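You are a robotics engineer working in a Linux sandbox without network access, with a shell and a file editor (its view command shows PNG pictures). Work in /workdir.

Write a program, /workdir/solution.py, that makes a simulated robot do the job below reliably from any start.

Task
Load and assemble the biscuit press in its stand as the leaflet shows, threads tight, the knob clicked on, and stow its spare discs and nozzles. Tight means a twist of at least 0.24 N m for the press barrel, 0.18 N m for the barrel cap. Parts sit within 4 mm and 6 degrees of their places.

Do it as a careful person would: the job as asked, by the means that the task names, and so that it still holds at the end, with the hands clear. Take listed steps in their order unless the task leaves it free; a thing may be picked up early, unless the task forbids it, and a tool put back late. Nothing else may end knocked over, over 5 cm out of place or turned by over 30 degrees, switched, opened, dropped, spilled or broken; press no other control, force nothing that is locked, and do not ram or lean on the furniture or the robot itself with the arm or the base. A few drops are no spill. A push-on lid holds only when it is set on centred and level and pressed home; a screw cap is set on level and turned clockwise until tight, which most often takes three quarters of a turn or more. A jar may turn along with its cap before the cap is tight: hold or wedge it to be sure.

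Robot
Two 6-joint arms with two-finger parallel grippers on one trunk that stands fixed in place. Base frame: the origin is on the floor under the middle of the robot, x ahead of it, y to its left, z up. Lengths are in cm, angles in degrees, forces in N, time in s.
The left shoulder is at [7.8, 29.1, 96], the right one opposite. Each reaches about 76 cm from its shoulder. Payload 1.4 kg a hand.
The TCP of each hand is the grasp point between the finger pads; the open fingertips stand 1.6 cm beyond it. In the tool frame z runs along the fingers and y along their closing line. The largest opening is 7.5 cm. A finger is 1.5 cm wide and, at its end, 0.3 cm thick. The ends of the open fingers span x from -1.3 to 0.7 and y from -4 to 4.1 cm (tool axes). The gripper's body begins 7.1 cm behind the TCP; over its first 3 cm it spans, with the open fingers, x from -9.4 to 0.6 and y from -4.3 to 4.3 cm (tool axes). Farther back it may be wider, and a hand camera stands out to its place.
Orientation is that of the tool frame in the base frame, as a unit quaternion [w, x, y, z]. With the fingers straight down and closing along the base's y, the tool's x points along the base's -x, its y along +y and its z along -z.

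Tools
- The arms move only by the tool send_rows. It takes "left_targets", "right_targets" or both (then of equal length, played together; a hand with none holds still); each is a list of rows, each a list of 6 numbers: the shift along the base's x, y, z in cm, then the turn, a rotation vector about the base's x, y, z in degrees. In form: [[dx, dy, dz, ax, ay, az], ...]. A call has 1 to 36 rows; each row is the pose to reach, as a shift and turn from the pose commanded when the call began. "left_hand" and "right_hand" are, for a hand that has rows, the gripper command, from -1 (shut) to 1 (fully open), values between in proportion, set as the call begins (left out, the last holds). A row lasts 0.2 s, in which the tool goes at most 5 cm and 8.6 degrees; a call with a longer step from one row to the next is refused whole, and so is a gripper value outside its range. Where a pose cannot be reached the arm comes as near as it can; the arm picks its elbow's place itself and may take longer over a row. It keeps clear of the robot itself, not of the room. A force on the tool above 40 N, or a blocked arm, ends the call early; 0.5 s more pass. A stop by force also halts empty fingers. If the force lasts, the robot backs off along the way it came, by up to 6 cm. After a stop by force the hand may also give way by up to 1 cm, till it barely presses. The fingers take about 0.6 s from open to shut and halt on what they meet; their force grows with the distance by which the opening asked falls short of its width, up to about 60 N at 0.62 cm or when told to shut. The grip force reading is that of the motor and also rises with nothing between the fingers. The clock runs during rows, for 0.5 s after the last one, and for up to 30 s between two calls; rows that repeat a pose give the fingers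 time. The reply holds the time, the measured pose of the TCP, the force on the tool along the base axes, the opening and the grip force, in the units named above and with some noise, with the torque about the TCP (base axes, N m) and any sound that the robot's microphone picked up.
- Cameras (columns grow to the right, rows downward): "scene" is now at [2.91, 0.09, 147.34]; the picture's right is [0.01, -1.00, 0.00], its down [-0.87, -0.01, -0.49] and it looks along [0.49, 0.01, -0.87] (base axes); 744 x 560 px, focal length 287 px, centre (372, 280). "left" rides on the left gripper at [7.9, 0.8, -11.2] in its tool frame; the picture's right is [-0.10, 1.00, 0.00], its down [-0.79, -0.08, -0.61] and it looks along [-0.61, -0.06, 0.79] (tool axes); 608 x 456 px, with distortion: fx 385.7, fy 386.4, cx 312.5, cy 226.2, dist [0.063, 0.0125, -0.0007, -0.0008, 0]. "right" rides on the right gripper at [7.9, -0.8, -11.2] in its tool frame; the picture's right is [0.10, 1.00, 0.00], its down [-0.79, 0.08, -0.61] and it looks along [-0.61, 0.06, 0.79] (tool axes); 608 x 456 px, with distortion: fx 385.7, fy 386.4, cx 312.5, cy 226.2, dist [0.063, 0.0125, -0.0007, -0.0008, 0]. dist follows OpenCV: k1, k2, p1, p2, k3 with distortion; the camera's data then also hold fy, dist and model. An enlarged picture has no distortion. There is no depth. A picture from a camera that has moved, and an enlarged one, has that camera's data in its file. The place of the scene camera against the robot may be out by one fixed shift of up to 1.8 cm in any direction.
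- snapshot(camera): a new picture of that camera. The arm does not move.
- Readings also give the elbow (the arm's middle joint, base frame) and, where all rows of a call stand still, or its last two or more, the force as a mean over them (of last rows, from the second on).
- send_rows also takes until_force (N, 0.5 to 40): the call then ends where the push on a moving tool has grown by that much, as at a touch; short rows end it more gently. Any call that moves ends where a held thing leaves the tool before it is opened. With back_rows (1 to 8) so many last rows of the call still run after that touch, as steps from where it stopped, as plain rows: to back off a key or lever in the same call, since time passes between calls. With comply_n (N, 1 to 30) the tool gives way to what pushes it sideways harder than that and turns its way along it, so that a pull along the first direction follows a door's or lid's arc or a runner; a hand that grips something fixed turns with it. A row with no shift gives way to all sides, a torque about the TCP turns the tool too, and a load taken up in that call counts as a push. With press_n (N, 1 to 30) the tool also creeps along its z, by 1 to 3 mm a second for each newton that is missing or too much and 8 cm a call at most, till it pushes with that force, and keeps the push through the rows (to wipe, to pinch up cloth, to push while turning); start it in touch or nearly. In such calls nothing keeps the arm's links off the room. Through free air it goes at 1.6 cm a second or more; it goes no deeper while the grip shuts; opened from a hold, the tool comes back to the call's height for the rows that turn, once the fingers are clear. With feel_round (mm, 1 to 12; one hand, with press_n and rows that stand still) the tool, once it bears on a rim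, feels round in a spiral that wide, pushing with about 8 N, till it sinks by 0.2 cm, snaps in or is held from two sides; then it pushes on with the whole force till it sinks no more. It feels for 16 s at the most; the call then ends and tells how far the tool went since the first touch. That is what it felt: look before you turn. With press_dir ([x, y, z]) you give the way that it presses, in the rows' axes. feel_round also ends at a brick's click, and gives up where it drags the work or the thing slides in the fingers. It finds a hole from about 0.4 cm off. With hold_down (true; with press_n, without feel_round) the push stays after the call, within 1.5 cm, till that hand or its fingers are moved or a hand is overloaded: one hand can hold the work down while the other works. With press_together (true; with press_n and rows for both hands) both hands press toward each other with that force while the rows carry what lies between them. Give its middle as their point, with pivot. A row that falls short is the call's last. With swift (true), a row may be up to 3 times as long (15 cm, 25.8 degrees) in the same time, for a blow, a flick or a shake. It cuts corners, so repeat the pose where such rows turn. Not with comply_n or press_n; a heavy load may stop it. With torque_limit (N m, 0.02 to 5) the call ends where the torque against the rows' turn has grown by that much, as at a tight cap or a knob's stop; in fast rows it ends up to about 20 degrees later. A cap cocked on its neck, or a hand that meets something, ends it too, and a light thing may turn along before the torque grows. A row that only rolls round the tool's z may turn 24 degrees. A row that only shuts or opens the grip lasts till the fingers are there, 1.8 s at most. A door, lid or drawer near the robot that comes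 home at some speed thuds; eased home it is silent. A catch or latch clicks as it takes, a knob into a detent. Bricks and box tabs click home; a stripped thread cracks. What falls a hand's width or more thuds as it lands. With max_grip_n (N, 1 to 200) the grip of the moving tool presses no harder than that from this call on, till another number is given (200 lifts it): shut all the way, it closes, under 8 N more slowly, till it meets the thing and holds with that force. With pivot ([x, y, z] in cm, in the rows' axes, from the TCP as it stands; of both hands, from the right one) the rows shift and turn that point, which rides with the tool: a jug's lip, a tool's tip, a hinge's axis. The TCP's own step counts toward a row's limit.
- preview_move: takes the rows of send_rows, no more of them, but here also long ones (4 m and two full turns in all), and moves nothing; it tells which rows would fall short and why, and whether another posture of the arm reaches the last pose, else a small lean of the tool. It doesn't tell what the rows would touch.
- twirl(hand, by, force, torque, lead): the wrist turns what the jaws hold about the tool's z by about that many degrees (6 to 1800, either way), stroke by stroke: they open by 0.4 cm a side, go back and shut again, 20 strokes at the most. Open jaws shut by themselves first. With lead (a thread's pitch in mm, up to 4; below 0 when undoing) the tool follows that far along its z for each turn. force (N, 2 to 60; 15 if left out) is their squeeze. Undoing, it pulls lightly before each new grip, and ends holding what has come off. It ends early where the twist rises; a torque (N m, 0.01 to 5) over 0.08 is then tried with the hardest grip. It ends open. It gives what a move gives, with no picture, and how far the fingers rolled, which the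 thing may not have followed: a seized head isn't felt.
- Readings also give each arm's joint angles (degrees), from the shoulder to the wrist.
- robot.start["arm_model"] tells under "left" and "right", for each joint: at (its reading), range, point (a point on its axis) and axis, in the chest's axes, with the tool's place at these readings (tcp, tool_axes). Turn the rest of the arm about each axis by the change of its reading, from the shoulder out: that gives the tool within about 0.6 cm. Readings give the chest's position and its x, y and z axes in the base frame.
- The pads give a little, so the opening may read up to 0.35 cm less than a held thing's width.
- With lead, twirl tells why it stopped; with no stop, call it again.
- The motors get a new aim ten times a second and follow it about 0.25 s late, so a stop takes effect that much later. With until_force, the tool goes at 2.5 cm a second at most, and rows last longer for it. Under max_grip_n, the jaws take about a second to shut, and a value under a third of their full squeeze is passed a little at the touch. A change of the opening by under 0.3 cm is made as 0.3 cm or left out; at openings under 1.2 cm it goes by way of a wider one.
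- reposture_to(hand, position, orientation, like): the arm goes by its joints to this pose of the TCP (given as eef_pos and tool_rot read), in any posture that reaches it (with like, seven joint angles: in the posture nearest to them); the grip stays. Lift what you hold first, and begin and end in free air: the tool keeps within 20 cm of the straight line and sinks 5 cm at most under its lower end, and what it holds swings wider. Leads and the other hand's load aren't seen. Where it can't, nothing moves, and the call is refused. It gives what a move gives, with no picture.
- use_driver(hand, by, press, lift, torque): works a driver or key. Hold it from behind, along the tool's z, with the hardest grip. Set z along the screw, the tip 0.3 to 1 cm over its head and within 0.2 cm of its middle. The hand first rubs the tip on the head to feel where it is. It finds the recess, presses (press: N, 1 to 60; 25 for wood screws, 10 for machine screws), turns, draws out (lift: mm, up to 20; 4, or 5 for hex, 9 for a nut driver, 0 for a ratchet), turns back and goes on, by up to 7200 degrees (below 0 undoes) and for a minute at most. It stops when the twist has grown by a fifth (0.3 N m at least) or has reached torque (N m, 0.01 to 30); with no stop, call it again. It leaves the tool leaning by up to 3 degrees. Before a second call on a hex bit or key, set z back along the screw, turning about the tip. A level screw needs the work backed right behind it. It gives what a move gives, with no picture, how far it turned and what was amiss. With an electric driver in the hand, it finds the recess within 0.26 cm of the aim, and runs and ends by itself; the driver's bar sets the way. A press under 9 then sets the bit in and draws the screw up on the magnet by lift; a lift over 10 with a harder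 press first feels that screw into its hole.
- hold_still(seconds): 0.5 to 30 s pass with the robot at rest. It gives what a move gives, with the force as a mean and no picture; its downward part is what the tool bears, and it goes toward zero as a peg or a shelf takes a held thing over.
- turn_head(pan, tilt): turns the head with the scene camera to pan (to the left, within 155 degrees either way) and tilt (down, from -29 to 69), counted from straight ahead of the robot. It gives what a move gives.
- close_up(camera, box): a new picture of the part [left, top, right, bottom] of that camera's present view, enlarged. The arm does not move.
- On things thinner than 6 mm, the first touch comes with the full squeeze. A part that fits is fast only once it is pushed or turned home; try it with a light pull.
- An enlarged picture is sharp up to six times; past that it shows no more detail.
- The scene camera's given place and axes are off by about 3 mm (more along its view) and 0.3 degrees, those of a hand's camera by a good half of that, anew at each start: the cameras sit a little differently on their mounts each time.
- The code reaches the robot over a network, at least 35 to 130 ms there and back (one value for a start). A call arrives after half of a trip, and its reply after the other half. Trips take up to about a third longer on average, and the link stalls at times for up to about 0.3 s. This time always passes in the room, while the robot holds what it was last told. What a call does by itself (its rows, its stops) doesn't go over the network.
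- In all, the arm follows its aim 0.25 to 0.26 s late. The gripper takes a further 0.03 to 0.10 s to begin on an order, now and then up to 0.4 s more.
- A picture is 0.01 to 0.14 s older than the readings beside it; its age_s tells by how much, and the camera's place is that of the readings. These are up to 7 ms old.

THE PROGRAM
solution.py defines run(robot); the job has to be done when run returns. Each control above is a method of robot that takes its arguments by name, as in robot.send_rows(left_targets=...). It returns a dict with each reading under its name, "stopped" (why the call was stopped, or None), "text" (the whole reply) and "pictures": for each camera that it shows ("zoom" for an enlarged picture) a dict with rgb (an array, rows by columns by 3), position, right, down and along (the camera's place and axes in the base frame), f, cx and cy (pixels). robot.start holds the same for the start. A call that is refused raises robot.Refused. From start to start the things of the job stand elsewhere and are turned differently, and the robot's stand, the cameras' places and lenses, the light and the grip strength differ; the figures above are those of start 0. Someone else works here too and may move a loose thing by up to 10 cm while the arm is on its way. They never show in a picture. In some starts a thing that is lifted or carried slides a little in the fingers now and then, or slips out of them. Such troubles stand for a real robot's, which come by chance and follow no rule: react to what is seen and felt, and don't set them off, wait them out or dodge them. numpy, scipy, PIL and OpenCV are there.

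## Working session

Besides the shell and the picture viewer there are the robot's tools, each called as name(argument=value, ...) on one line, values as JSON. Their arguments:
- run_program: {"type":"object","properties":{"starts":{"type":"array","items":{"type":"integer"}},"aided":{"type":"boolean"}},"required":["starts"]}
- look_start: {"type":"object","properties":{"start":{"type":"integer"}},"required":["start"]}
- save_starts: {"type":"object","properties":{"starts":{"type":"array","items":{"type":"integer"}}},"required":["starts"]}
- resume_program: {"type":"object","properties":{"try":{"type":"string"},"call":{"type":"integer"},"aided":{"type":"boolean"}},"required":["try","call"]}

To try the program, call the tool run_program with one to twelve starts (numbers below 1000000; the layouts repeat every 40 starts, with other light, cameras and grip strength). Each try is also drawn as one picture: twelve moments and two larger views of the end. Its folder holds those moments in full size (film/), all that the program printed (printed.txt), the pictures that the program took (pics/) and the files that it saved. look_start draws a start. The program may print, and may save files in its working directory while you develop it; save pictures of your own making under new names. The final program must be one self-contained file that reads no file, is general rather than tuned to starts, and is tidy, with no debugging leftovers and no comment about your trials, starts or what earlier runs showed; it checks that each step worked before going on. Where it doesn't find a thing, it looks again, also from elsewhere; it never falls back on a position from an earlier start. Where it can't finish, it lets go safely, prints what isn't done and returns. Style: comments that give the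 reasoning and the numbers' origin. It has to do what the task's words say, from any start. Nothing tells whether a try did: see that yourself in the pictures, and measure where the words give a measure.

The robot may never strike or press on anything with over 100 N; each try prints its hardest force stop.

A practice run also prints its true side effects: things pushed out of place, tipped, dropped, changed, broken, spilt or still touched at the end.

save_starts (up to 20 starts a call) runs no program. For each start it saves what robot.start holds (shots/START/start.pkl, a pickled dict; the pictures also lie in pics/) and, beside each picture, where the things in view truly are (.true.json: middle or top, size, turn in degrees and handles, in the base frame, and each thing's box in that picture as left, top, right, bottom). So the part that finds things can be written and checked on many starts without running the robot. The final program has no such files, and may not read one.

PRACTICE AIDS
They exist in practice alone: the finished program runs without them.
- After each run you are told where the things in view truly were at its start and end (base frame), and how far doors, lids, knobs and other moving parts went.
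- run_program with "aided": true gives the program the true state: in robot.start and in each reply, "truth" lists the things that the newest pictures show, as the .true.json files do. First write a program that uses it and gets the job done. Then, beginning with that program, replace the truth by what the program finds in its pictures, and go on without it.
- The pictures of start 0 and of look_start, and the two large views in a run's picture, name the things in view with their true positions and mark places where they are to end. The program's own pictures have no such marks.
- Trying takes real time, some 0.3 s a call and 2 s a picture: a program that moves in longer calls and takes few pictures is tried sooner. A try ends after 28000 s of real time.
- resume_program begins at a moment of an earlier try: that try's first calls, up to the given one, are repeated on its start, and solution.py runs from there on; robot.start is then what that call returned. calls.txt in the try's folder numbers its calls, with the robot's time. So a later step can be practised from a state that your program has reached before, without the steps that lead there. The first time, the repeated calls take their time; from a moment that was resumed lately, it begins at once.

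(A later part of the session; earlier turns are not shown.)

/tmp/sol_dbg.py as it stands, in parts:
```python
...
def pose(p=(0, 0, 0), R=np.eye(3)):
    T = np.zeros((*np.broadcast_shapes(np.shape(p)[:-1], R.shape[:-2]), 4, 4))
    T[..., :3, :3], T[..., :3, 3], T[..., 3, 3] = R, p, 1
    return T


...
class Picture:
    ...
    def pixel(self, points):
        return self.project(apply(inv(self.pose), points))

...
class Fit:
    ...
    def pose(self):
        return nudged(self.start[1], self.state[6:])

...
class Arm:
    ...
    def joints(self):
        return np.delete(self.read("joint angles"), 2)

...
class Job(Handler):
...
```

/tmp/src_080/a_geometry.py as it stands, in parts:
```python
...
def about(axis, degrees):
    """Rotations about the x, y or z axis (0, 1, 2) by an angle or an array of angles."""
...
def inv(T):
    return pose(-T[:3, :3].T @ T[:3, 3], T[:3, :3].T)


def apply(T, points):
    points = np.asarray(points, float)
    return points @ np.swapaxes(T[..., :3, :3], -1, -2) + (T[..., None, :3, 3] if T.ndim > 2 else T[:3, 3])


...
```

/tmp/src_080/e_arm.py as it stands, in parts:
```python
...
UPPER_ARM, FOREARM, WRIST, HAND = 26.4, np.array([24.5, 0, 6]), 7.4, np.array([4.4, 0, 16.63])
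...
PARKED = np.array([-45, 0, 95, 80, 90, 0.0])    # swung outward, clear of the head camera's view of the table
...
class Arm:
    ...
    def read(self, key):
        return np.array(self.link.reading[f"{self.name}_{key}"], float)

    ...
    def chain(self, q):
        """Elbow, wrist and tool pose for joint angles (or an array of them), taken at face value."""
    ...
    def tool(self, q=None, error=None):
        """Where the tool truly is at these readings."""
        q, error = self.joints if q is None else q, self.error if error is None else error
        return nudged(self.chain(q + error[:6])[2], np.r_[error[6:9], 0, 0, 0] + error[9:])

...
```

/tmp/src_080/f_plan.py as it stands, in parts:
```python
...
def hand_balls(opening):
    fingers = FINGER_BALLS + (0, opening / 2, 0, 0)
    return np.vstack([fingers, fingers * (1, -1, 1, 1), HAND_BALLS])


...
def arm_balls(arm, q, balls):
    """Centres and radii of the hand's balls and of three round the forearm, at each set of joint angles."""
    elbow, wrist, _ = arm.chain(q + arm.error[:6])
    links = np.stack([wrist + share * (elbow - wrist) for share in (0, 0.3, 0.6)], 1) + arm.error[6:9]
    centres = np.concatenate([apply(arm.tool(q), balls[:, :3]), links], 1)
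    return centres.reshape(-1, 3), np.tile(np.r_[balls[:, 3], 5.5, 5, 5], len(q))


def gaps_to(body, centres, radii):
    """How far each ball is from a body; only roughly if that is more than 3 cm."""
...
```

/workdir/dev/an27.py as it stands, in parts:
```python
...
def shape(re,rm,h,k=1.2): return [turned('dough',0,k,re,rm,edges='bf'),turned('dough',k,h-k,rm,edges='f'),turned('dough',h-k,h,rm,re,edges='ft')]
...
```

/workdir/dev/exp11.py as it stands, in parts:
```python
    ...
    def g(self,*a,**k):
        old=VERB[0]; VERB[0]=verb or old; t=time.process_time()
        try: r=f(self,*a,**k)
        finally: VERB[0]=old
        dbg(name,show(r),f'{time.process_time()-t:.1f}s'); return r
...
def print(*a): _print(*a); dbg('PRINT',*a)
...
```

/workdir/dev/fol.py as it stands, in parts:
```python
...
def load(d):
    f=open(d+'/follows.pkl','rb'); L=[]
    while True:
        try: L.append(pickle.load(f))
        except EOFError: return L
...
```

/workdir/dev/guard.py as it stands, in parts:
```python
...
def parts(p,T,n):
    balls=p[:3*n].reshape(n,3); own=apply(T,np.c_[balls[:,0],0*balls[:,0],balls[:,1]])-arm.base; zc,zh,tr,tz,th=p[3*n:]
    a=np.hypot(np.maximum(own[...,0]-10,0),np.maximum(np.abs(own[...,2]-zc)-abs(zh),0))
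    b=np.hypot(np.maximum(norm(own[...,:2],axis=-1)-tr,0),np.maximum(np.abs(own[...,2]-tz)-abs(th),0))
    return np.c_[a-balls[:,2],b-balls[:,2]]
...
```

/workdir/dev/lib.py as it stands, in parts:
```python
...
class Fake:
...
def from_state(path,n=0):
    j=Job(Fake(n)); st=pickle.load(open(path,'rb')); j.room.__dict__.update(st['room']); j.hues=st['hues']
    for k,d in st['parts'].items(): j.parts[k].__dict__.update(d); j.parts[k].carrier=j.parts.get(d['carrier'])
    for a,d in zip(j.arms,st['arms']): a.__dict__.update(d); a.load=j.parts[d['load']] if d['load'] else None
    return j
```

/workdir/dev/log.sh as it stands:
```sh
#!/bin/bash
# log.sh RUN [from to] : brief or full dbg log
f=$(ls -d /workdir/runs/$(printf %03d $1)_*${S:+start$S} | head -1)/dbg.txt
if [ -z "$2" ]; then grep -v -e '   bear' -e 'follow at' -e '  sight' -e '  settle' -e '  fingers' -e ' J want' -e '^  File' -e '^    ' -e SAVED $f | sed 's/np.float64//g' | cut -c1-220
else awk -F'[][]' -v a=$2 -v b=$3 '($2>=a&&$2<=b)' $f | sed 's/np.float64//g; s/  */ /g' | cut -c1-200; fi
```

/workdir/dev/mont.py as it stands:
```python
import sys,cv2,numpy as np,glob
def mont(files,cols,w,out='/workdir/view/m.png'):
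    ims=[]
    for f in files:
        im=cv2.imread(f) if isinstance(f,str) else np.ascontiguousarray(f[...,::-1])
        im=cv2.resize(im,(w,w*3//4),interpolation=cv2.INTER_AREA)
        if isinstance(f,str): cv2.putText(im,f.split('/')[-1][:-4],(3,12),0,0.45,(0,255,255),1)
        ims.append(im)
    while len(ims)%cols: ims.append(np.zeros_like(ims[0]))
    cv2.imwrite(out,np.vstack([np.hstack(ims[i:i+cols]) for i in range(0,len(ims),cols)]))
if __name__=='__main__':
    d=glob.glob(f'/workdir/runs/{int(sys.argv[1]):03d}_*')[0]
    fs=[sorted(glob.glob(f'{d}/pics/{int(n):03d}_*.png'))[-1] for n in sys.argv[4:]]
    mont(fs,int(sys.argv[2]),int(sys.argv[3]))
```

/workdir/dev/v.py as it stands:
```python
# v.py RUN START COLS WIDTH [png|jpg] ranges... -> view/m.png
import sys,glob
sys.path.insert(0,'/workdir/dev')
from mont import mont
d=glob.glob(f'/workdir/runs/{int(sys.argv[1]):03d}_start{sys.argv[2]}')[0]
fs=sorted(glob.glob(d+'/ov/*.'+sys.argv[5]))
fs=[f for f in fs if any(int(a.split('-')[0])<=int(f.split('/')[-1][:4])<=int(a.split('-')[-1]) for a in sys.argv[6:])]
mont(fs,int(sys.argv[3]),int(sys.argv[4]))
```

```bash
cd /workdir; python3 - <<'E'
import pickle,numpy as np
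np.set_printoptions(precision=2,suppress=True,linewidth=190)
def show(run,a,b):
    f=open(f'/workdir/runs/{run}/follows.pkl','rb')
    while True:
        try: d=pickle.load(f)
        except EOFError: break
        if a<=d['c']<=b: print(d['c'],d['arm'],'want',np.array(d['path'])[-1]-d['q0'],'got',d['q']-d['q0'],'F',d['F'],'q',d['q'].round(0) if d['c'] in(a,b) else '')
show('073_start66',464,483); print(); show('073_start63',547,563)
E
python3 dev/v.py 73 63 3 520 jpg 546-553; cp view/m.png view/m1.png; python3 dev/v.py 73 66 2 600 jpg 465-470; S=66 dev/log.sh 73 483 512 | grep -v 'J want' | cut -c1-150
```

```text
464 left want [  3.75   6.67  33.32 -18.22  30.38 -24.5 ] got [  3.9   6.8  33.8 -17.9  30.5 -24.5] F [-1.2  0.3  0. ] q [ 25.  44.  95.  53. 110. -62.]
466 left want [ 0.63  2.36  1.28 -4.3  -0.35  1.25] got [ 0.3  2.7  1.1 -3.9 -0.2  1.3] F [-1.4  0.9 -1.3] q 
467 left want [ 0.33 -0.34  0.18 -0.4  -0.15 -0.05] got [ 0.4  0.   0.3 -0.3  0.   0. ] F [-0.4 -0.3 -0.8] q 
468 left want [ 0.    0.    0.   -0.56  0.06 -0.01] got [ 0.   0.   0.  -0.5  0.   0. ] F [-0.5  0.3  0.5] q 
469 left want [-0.07  3.27  0.06 -3.39 -0.15 -0.05] got [ 0.   1.3 -0.1 -4.4 -0.1  0.1] F [-3.3  1.9  1.8] q 
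471 left want [-0.04  2.01  0.29  0.72  0.06 -0.19] got [ 0.   0.   0.   0.   0.  -0.2] F [-1.8  1.2  1.7] q 
472 left want [-0.04  2.01  0.29  0.72  0.06  0.01] got [ 0.   0.  -0.1  0.   0.   0. ] F [-1.9  2.3  0.8] q 
473 left want [-0.04  2.01  0.39  0.72  0.06  0.01] got [0.2 0.1 0.1 0.  0.  0. ] F [-1.9  2.1  1.8] q 
474 left want [-0.24  1.91  0.29  0.72  0.06  0.01] got [-0.1  0.   0.   0.   0.   0. ] F [-1.5  0.3  2.9] q 
475 left want [-0.14  1.91  0.29  0.72  0.06  0.01] got [-0.1  0.  -0.1  0.   0.   0. ] F [-1.9  0.9  0.7] q 
476 left want [-0.04  1.91  0.39  0.72  0.06  0.01] got [0.1 0.  0.1 0.  0.  0. ] F [-1.7  1.4  1.4] q 
477 left want [-0.14  1.91  0.29  0.72  0.06  0.01] got [-0.1  0.   0.1  0.   0.   0. ] F [-0.5  0.6  1.3] q 
478 left want [-0.04  1.91  0.19  0.72  0.06  0.01] got [0. 0. 0. 0. 0. 0.] F [0.1 0.7 1.2] q 
479 left want [-0.04  1.91  0.19  0.72  0.06  0.01] got [ 0.   0.  -0.1  0.1  0.   0. ] F [-1.2  2.1  1.8] q 
480 left want [-0.04  1.91  0.29  0.62  0.06  0.01] got [ 0.   0.   0.  -0.1  0.   0. ] F [-2.  -0.9  1.4] q 
481 left want [-0.04  1.91  0.29  0.72  0.06  0.01] got [0.1 0.  0.  0.  0.  0. ] F [-2.7  0.5  1. ] q 
482 left want [-0.14  1.91  0.29  0.72  0.06  0.01] got [0.  0.1 0.  0.  0.  0. ] F [-3.1  0.8  2.4] q 

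547 left want [ 1.73 -0.94  4.92 -5.25  0.05  2.72] got [ 1.8 -0.4  4.4 -4.7  0.   2.4] F [ 3.5 -0.8 -0.4] q [ 7. 60. 61. 68. 38. 82.]
550 left want [ 2.9  -2.24  3.78 -6.44 -0.14  5.37] got [ 2.8 -2.3  3.7 -6.5 -0.6  5.4] F [ 1.6 -0.3 -0.4] q 
551 left want [ 0.1   0.06  0.08  0.06  0.46 -0.03] got [0.  0.  0.  0.1 0.1 0. ] F [0.8 0.  0.6] q 
554 left want [ 0.21  0.15  0.34 -0.41  0.66  0.13] got [-0.1 -0.1  0.4 -0.2 -0.2  0.2] F [1.4 1.  1.9] q 
555 left want [ 0.31  0.25 -0.06 -0.21  0.86 -0.07] got [ 0.1  0.1 -0.1 -0.1 -0.1 -0.3] F [-0.7  0.9  1.8] q 
556 left want [ 0.21  0.15  0.04 -0.11  0.96  0.23] got [ 0.   0.   0.  -0.1  0.   0. ] F [-0.2  0.3  0.4] q 
557 left want [ 0.21  0.15  0.04 -0.01  0.96  0.23] got [ 0.2 -0.1  0.1  0.   0.   0.5] F [1.5 0.6 1.5] q 
558 left want [ 0.01  0.25 -0.06 -0.01  0.96 -0.27] got [-0.1  0.1 -0.5  0.1  0.4 -0.5] F [1.2 0.  0.8] q 
559 left want [ 0.11  0.15  0.44 -0.11  0.56  0.23] got [ 0.   0.1  0.4 -0.1 -0.6  0. ] F [-2.4  1.   1.7] q 
560 left want [ 0.11  0.05  0.04 -0.01  1.16  0.23] got [ 0.1 -0.1  0.   0.   0.   0.1] F [-2.2 -0.3  1.6] q 
561 left want [-0.    0.27  0.19 -0.33  0.34 -0.  ] got [ 0.   0.   0.1 -0.3 -0.1  0.1] F [0.7 0.1 1. ] q 
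562 left want [-0.    0.51  0.34 -0.54  0.37 -0.01] got [ 0.   0.   0.1 -0.1 -0.1  0. ] F [0.7 0.5 1.4] q 
563 left want [-0.    0.75  0.48 -0.97  0.39 -0.01] got [ 0.   0.2  0.3 -0.6 -0.8  0. ] F [-1.6  1.2  2.4] q [10. 58. 66. 60. 36. 88.]
[483] PRINT At the cap: the left hand does not get where it should.
[494] look_round {'stand': [50, 4, 76], 'drying': [49, -17, 76], 'saucer': [36, 9, 75], 'cap': [41, 24, 75], 'knob': [32, 27, 76], 'blue d': [47, -20,
[495] sight stand False sc 0.00 0.00/0.00 col 0.60 seen 0 cam [0. 0. 0. 0. 0. 0.] body [0. 0. 0. 0. 0. 0.]
[497] sight stand True sc 0.73 0.73/0.73 col 0.92 seen 175 cam [-0.14 -0.07 -0.03 -0.15 -0.36 -0.16] body [ 0.04 0.04 -0. -0. 0. 0.12]
[497] sight plunger True sc 0.82 0.82/0.83 col 0.93 seen 18 cam [ 0. -0. 0. 0.01 0. -0. ] body [-0.03 0. -0.01 -0.48 -0.21 0. ]
[497] seated? plunger (array([-0.06, 0.07, -0.01]), (0.5)) 
[499] find_missing [] 0.0s
[500] fingers 7.4 -> 7.41 0.1
[502] sight cap True sc 0.71 0.71/0.71 col 0.98 seen 36 cam [ 0.02 -0. -0.08 0.01 -0.01 -0. ] body [-0.51 -0.28 0. -0.01 0.01 0.71]
[505] settle 3 calls, miss [-0.01 0.03 0.12] [ 0.13 -0.18 -0.14]
[507] sight cap True sc 0.66 0.66/0.66 col 0.98 seen 35 cam [-0.02 0.02 -0.05 0. -0.06 0. ] body [ 0.03 -0.07 0.01 -0.01 0.06 -0.11]
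[509] settle 2 calls, miss [-0.01 0.07 0.08] [ 0.27 -0.28 0.09]
[510] fingers 0.0 -> 5.28 25.8
[511] take ('left', (1.8), 'tilt', (23.0)) 0.6s
```

View /workdir/view/m1.png

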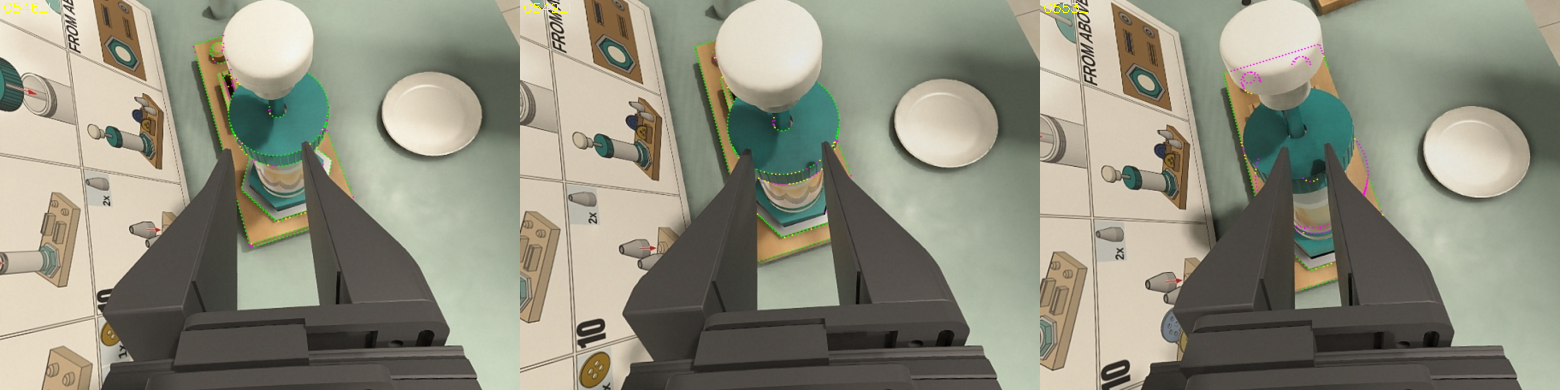

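View /workdir/view/m.png

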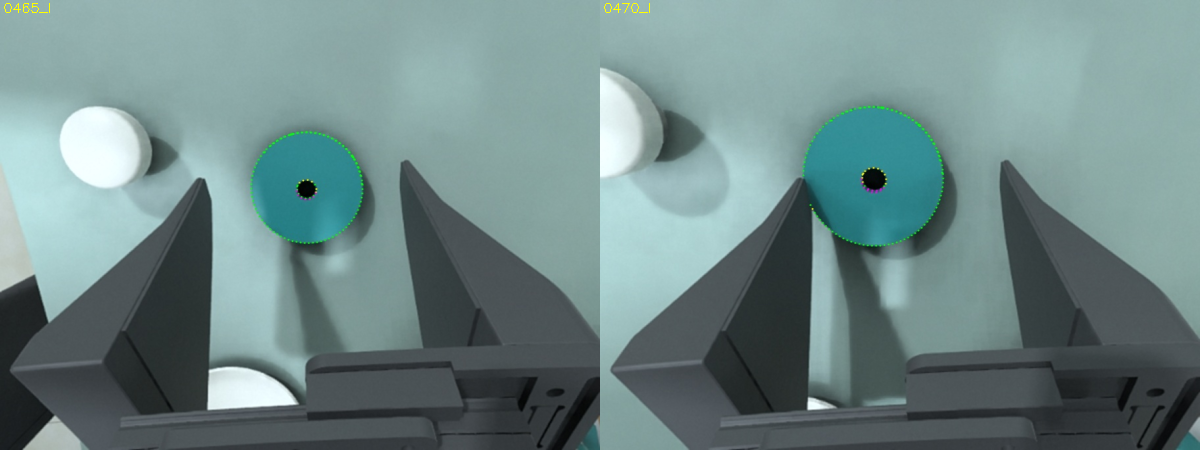

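```bash
cd /workdir; cp solution.py /tmp/sol_dbg.py; cat > solution.py <<'E'
def run(robot):
    s=robot.start
    print(s['text'][:1500])
    for k in range(1):
        r=robot.preview_move(left_targets=[[0,0,-0.5,0,0,0],[0,0,-1,0,0,0],[0,0,-2,0,0,0]]); print(r['text'][:900])
E
sed -n 1,37p dev/dbg.py | cut -c1-200 | grep -n -i -B1 -A3 text; sed -n 119,124p src/d_parts.py; grep -n 'Part("cap"' -A2 src/d_parts.py
```

```text
12-    if control!='preview_move': CALLS[0]+=1
13:    if r.get('stopped') or 'sound' in r.get('text','').lower() or 'hear' in r.get('text','').lower(): dbg('TEXT',control,r.get('stopped'),[l for l in r['text'].split('\n') if not l.startswith(('left_'
14-    return r
15-Link.call=call
16-def wrapfit(name):
        Part("plunger", [turned("plastic", 0, 0.67, 1.9), turned("mirror", 0.67, 9.07, 0.4, edges="ft"),
                         turned("mirror", 9.07, 9.2, 0.4, 0.28, edges="t")], "white", 0.6, [8, 5.5, 3.5], 1.2, 0.8),
        Part("knob", [turned("plastic", 0, 1.57, 1.08, 1.14, edges="bf"), turned("plastic", 1.57, 2.52, 1.8),
                      turned("plastic", 2.52, 2.72, 1.8, 1.6, edges="ft"), turned("plastic", 2.72, 2.9, 1.6, 1.35, edges="t")],
             "white", 2.5, [2.1, 1.7], 0.8, 3.6),
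        disc("red"), disc("blue"), disc("yellow"), nozzle("first nozzle"), nozzle("second nozzle")]
112:        Part("cap", [turned("teal", 0, 1.2, 2.7, bore=2.27), turned("teal", 1.2, 1.5, 2.7, bore=0.48)], "teal", 1.2, [0.9, 0.4], 0.6, 5.4),
113-        Part("barrel", [turned("glass", 0.01, 10, 2.2, bore=2.0, edges="f"), turned("teal", 1.3, 2.0, 2.23, bore=2.15, edges="bt"),
114-                        *(turned("thread", *ends, 2.28, bore=2.16, edges="bt") for ends in ((0, 0.57), (9.5, 9.95)))],
```

resume_program(try="073_start66", call=469, aided=true)

```text
start 66: the program ran to its end; ended at 948 s after 1 calls; force stops 0; side effects: press cap is still touched; press barrel is still touched; picture: runs/081_start66/film.png
truly, at the start (base frame, cm): press stand middle [49.1, 4.1, 74.9], turned -105.0 degrees; six-sided end ring middle [47.8, 42.8, 73.8], turned -13.0 degrees; pattern disc middle [47.5, -12.8, 75.4], turned -80.0 degrees; pattern disc middle [50.8, -19.6, 76.4], turned -80.0 degrees; pattern disc middle [46.5, -20.4, 76.4], turned -80.0 degrees; chilled dough roll middle [35.3, 9.5, 75.9], turned 89.0 degrees; plunger middle [52.3, 20.6, 77.6], turned -29.0 degrees; piping nozzle middle [36.4, -16.1, 74.9], turned -113.0 degrees; piping nozzle middle [33.7, -9.3, 74.9], turned 46.0 degrees; press barrel middle [64.7, 33.2, 75.3], turned 140.0 degrees; barrel cap middle [40.9, 31.4, 73.7], turned 162.0 degrees; plunger knob middle [31.8, 26.3, 74.4], turned 84.0 degrees; saucer middle [35.3, 9.5, 73.6], turned 89.0 degrees; drying block middle [48.2, -16.5, 74.4], turned -80.0 degrees; pineapple biscuit middle [32.4, 53.6, 74.5], turned -70.0 degrees; leaflet middle [67.9, 4.0, 86.3], turned -90.0 degrees
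truly, at the end (base frame, cm): press stand middle [49.1, 4.3, 74.9], turned -107.0 degrees; six-sided end ring middle [50.9, 9.8, 76.2], turned -109.0 degrees; pattern disc middle [50.9, 9.9, 76.0], turned -12.0 degrees; pattern disc middle [50.8, -19.6, 76.4], turned -80.0 degrees; pattern disc middle [46.5, -20.4, 76.4], turned -80.0 degrees; chilled dough roll middle [51.1, 9.6, 78.7], turned 62.0 degrees; plunger middle [51.4, 9.6, 85.7], turned -35.0 degrees; piping nozzle middle [36.4, -16.1, 74.9], turned -113.0 degrees; piping nozzle middle [33.7, -9.3, 74.9], turned 46.0 degrees; press barrel middle [51.1, 9.7, 81.2], turned -104.0 degrees; barrel cap middle [40.9, 23.6, 73.7], turned 164.0 degrees; plunger knob middle [31.8, 26.3, 74.4], turned 84.0 degrees; saucer middle [35.3, 9.5, 73.6], turned 89.0 degrees; pineapple biscuit middle [38.2, 53.6, 74.5], turned 170.0 degrees; leaflet middle [67.9, 4.0, 86.3], turned -90.0 degrees; pineapple biscuit middle [32.4, 53.6, 74.5], turned -70.0 degrees
t: 948.0
left_eef_pos: [41.8, 23.14, 76.1]
left_tool_rot: [-0.123, 0.683, 0.707, 0.139]
left_contact_force: [-3.7, 1.1, 2.3]
left_moment: [0.02, -0.01, 0.03]
left_opening: 7.41
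left_finger_force: 0.0
left_joint angles: [25.5, 47.8, 0.0, 96.7, 44.3, 109.6, -61.0]
left_elbow: [25.49, 20.69, 113.69]
right_eef_pos: [23.14, -47.22, 102.38]
right_tool_rot: [0.045, 0.379, 0.924, -0.02]
right_contact_force: [-0.1, -0.1, 0.1]
right_moment: [0.0, -0.03, 0.01]
right_opening: 5.24
right_finger_force: 0.1
right_joint angles: [-44.9, -1.1, 0.0, 95.0, 80.5, 90.2, -0.3]
right_elbow: [7.1, -31.09, 122.42]
left joints allow a turn about the tool's z of: [50.0, -190.0]
the left forearm leant on something, up to 7 N
chest position: [0.0, -0.0, 95.99]
chest axes: [[1.0, 0.0, 0.0001], [0.0, 1.0, 0.0], [-0.0001, 0.0, 1.0]]
head pan, tilt: [0.1, 58.0]
every row is in reach
```

```bash
cd /workdir; grep -l 'leant' runs/*/dbg.txt runs/*/printed.txt 2>/dev/null | head; python3 - <<'E'
exec(open('/workdir/dev/lib.py').read())
fs=sorted(glob.glob('runs/073_start66/state_*.pkl')); print([f.split('_')[-1] for f in fs])
j=from_state([f for f in fs if int(f.split('_')[-1][:-4])<=462][-1] if 0 else max((f for f in fs if int(f.split('_')[-1][:-4])<=462),key=lambda f:int(f.split('_')[-1][:-4])))
a=j.arms[0]; q=np.array([25.5,47.8,96.7,44.3,109.6,-61.0]); T=a.tool(q); print(T, a.error)
for n in ('barrel','plunger'):
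    b=j.parts[n]; top=apply(b.pose,Z*b.height); print(n,top,'in tool',apply(inv(T),top))
    c,r=arm_balls(a,q[None],hand_balls(7.4)); g=gaps_to(b,c,r); k=np.argsort(g)[:3]; print(g[k],k,c[k],r[k])
print(a.chain(q+a.error[:6])[:2])
E
```

```text
runs/081_start66/printed.txt
['19.pkl', '236.pkl', '363.pkl', '392.pkl', '441.pkl', '51.pkl', '619.pkl', '95.pkl']
[[-0.03  1.    0.04 41.92]
 [ 0.93  0.01  0.36 22.89]
 [ 0.36  0.05 -0.93 77.22]
 [ 0.    0.    0.    1.  ]] [-0.56  0.63 -0.08 -2.22  0.63 -1.61 -0.71 -0.51  1.7  -0.01  0.04 -0.11 -0.27 -0.11 -0.07]
barrel [51.3   9.87 87.16] in tool [ -8.86   9.73 -13.53]
[2.37 2.42 3.5 ] [32 24 27] [[46.05 11.69 81.04]
 [44.55 12.54 82.91]
 [44.46 15.62 84.09]] [1.  2.6 2.6]
plunger [51.4   9.77 91.37] in tool [ -7.45  10.04 -17.49]
[2.82 2.91 3.53] [32 24 36] [[46.05 11.69 81.04]
 [44.55 12.54 82.91]
 [41.27 12.33 92.44]] [1.  2.6 5. ]
(array([ 25.73,  20.83, 113.51]), array([42.92, 12.84, 96.86]))
```

View /workdir/runs/081_start66/end.png

```text
The path /workdir/runs/081_start66/end.png does not exist. Please provide a valid path.
```

```bash
cd /workdir; ls runs/081_start66 runs/081_start66/film
```

```text
runs/081_start66:
calls.txt
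film
film.png
printed.txt
solution.py

runs/081_start66/film:
00_0s.png
01_50s.png
02_90s.png
03_113s.png
04_162s.png
05_206s.png
06_295s.png
07_380s.png
08_540s.png
09_675s.png
10_879s.png
11_948s.png
```

View /workdir/runs/081_start66/film.png

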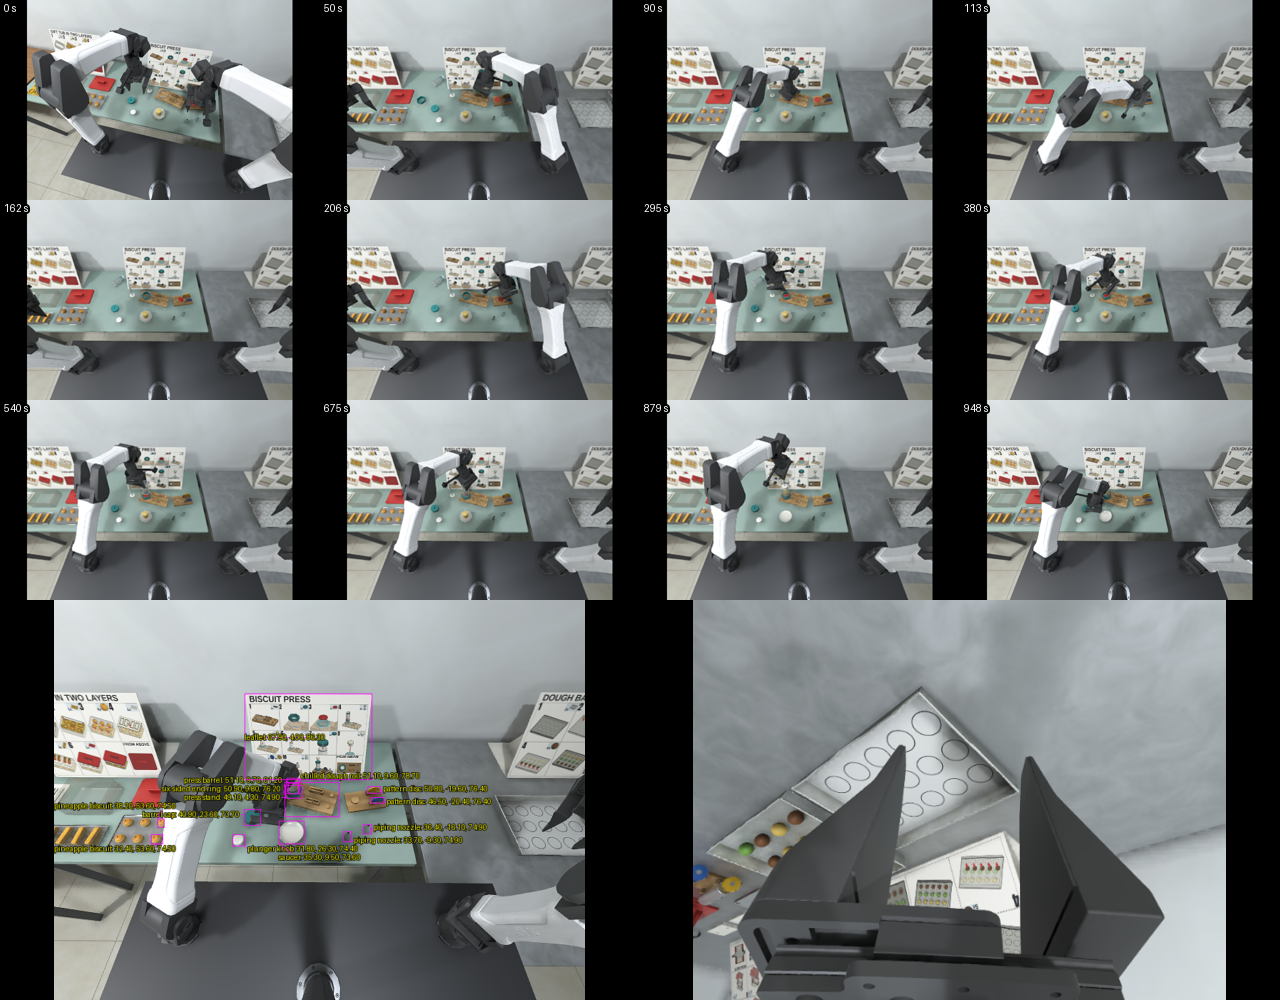

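```bash
cd /workdir; cp /tmp/sol_dbg.py solution.py; cat > dev/balls.py <<'E'
exec(open('/workdir/dev/lib.py').read())
ims=[]
for n in map(int,sys.argv[1:]):
    j=Job(Fake(n)); shot=j.link.reading['pictures']['scene']; pic=Picture(shot,None)
    S=3; im=cv2.resize(np.ascontiguousarray(shot['rgb'][...,::-1]),None,fx=S,fy=S,interpolation=cv2.INTER_CUBIC)
    im=(255*(im/255.)**0.6).astype(np.uint8)
    for a in j.arms:
        c,r=arm_balls(a,a.joints[None],hand_balls(a.opening))
        px=pic.pixel(c); d=(c-pic.pose[:3,3])@pic.pose[:3,2]
        o=im.copy()
        for p,dd,rr in zip(px,d,r):
            if rr>1.5: cv2.circle(o,tuple((p*S).astype(int)),int(287*rr/dd*S),(0,255,0),1)
        w=pic.pixel(a.chain(a.joints)[1])*S; x,y=w.astype(int)
        crop=np.zeros((520,520,3),np.uint8); part=o[max(y-200,0):y+320,max(x-260,0):x+260]; crop[:part.shape[0],:part.shape[1]]=part
        ims.append(crop); print(n,a.name,a.joints)
cv2.imwrite('/workdir/view/m.png',np.vstack([np.hstack(ims[k:k+3]) for k in range(0,len(ims),3)]))
E
python3 dev/balls.py 100 104 109
```

```text
100 left [12.5  8.5 91.2 79.3 90.1 12.1]
100 right [44.4 17.1 91.2 71.  88.9 43.4]
104 left [20.5 19.7 87.6 71.8 90.1 20. ]
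104 right [33.  18.7 82.2 78.4 89.3 32. ]
109 left [30.5 14.4 94.3 70.6 89.7 29.7]
109 right [34.6 21.1 85.6 72.7 90.2 33.6]
```

View /workdir/view/m.png

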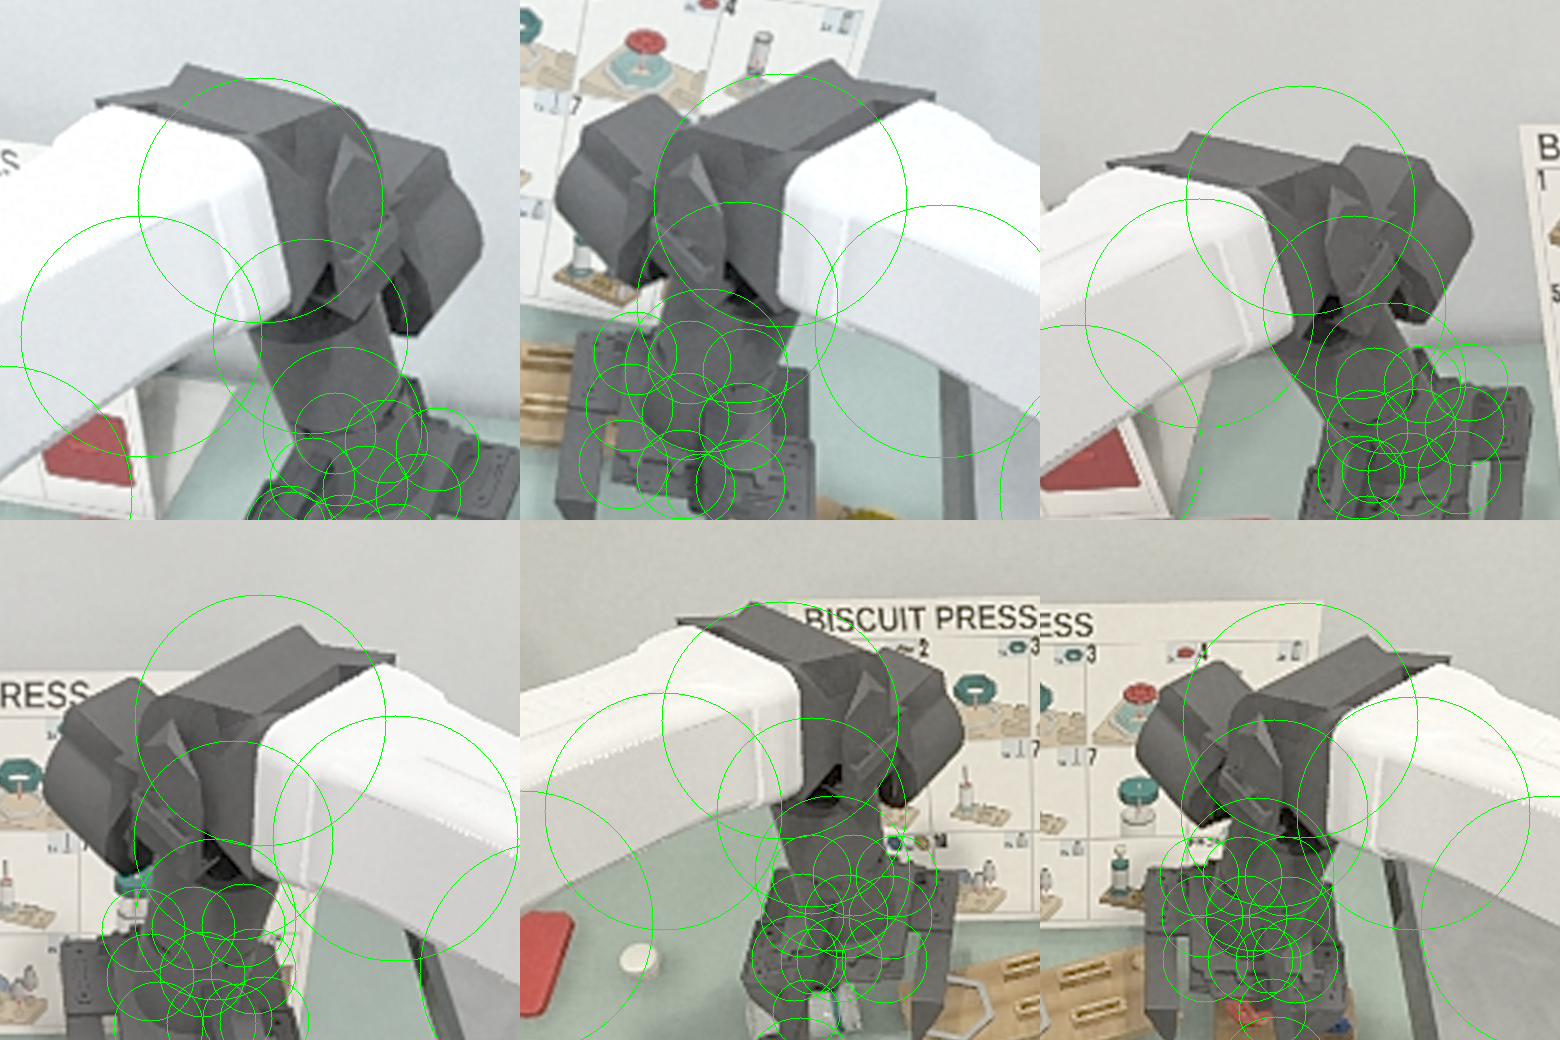

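```bash
cd /workdir; cat > dev/balls.py <<'E'
exec(open('/workdir/dev/lib.py').read())
import json
ims=[]
def one(j,a,q,rgb,pic,S=4):
    im=cv2.resize(np.ascontiguousarray(rgb[...,::-1]),None,fx=S,fy=S,interpolation=cv2.INTER_CUBIC)
    o=(255*(im/255.)**0.6).astype(np.uint8)
    _,w,T=a.chain(q); P=about(2,a.side*q[0])@about(1,q[1]+q[2]+q[3]-180); o4=w-P@(WRIST*Z)
    for x in (3.5,6,9.5):
        pts=o4+np.array([P@(x,3.2*np.cos(t),3.2*np.sin(t)) for t in np.linspace(0,2*np.pi,40)])
        cv2.polylines(o,[(pic.pixel(pts)*S).astype(np.int32)],True,{3.5:(255,0,0),6:(0,255,0),9.5:(0,0,255)}[x],1)
    for p in (w,o4): cv2.circle(o,tuple((pic.pixel(p)*S).astype(int)),4,(0,255,255),-1)
    x,y=(pic.pixel(o4)*S).astype(int); o=np.pad(o,((300,300),(300,300),(0,0)))
    ims.append(o[y+40:y+560,x+40:x+560])
for n in (100,104):
    j=Job(Fake(n)); shot=j.link.reading['pictures']['scene']; pic=Picture(shot,None)
    for a in j.arms: one(j,a,a.joints,shot['rgb'],pic)
st=pickle.load(open('/workdir/runs/073_start66/state_19.pkl','rb')); shot=st['overview'][0]; pic=Picture(shot,None)
for a in j.arms: one(j,a,PARKED,shot['rgb'],pic)
cv2.imwrite('/workdir/view/m.png',np.vstack([np.hstack(ims[k:k+3]) for k in range(0,len(ims),3)]))
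E
python3 dev/balls.py
```

```text
Traceback (most recent call last):
  File "/workdir/dev/balls.py", line 19, in <module>
    cv2.imwrite('/workdir/view/m.png',np.vstack([np.hstack(ims[k:k+3]) for k in range(0,len(ims),3)]))
                                      ~~~~~~~~~^^^^^^^^^^^^^^^^^^^^^^^^^^^^^^^^^^^^^^^^^^^^^^^^^^^^^^
ValueError: all the input array dimensions except for the concatenation axis must match exactly, but along dimension 1, the array at index 0 has size 1560 and the array at index 1 has size 790
```

View /workdir/view/m.png

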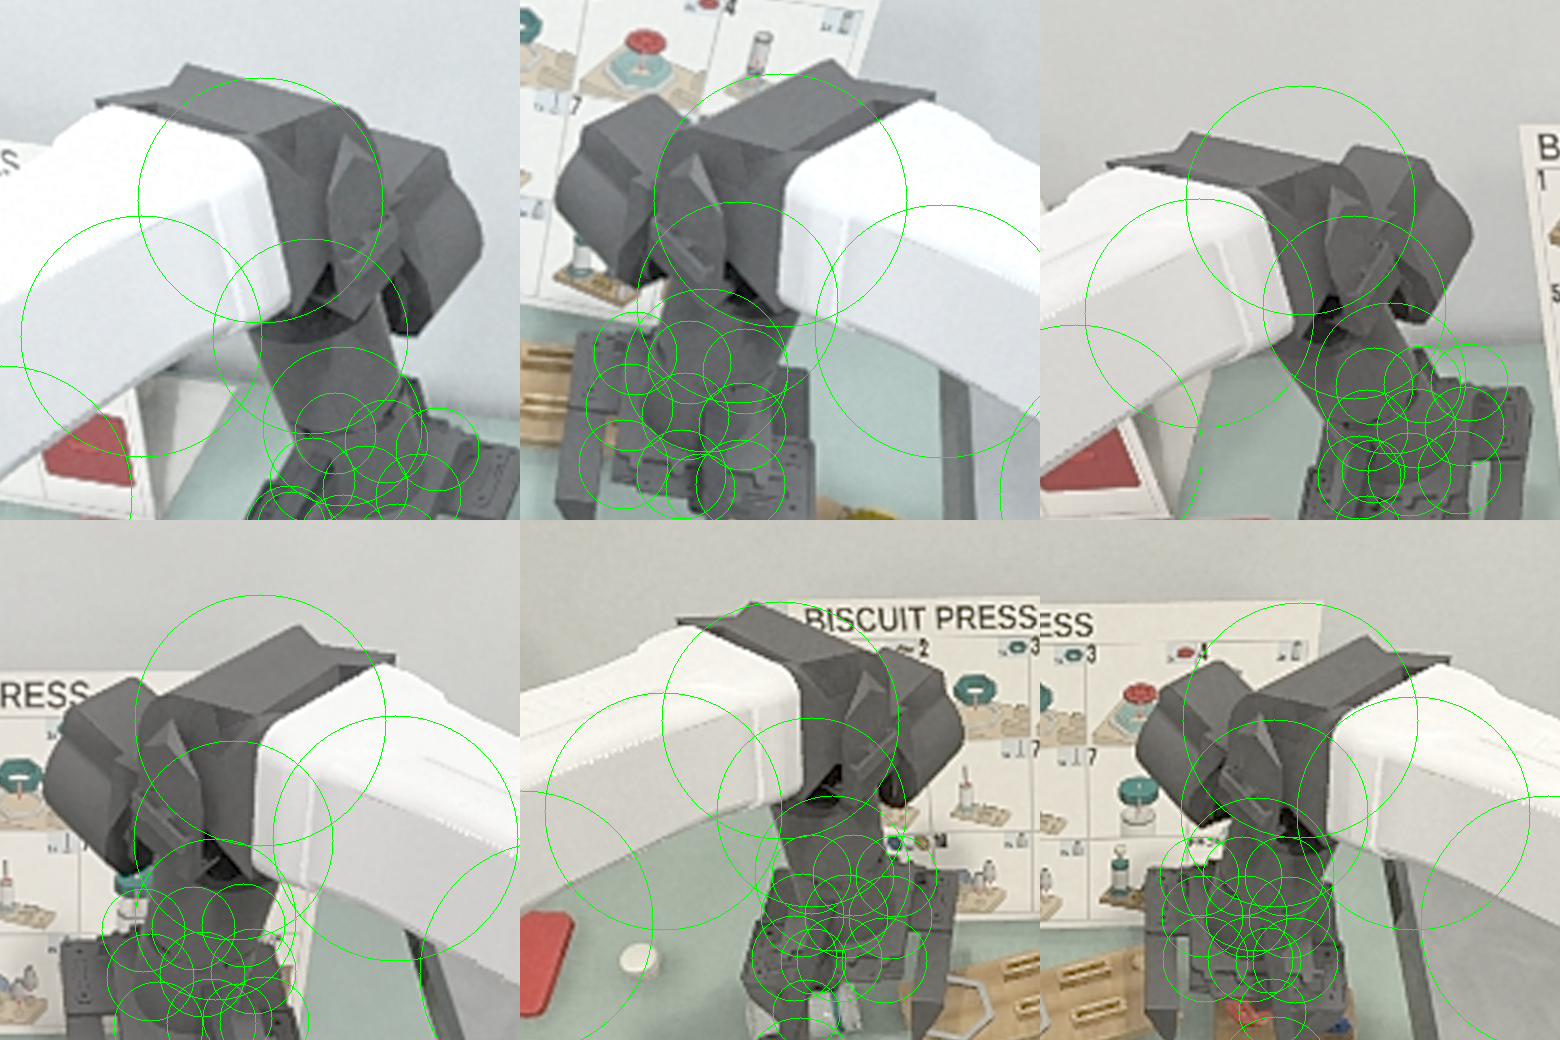

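```bash
cd /workdir; sed -i 's/o=np.pad(o,((300,300),(300,300),(0,0)))/o=np.pad(o,((900,900),(900,900),(0,0)))/; s/o\[y+40:y+560,x+40:x+560\]/o[y+640:y+1160,x+640:x+1160]/' dev/balls.py; python3 dev/balls.py
```

```text
(no output)
```

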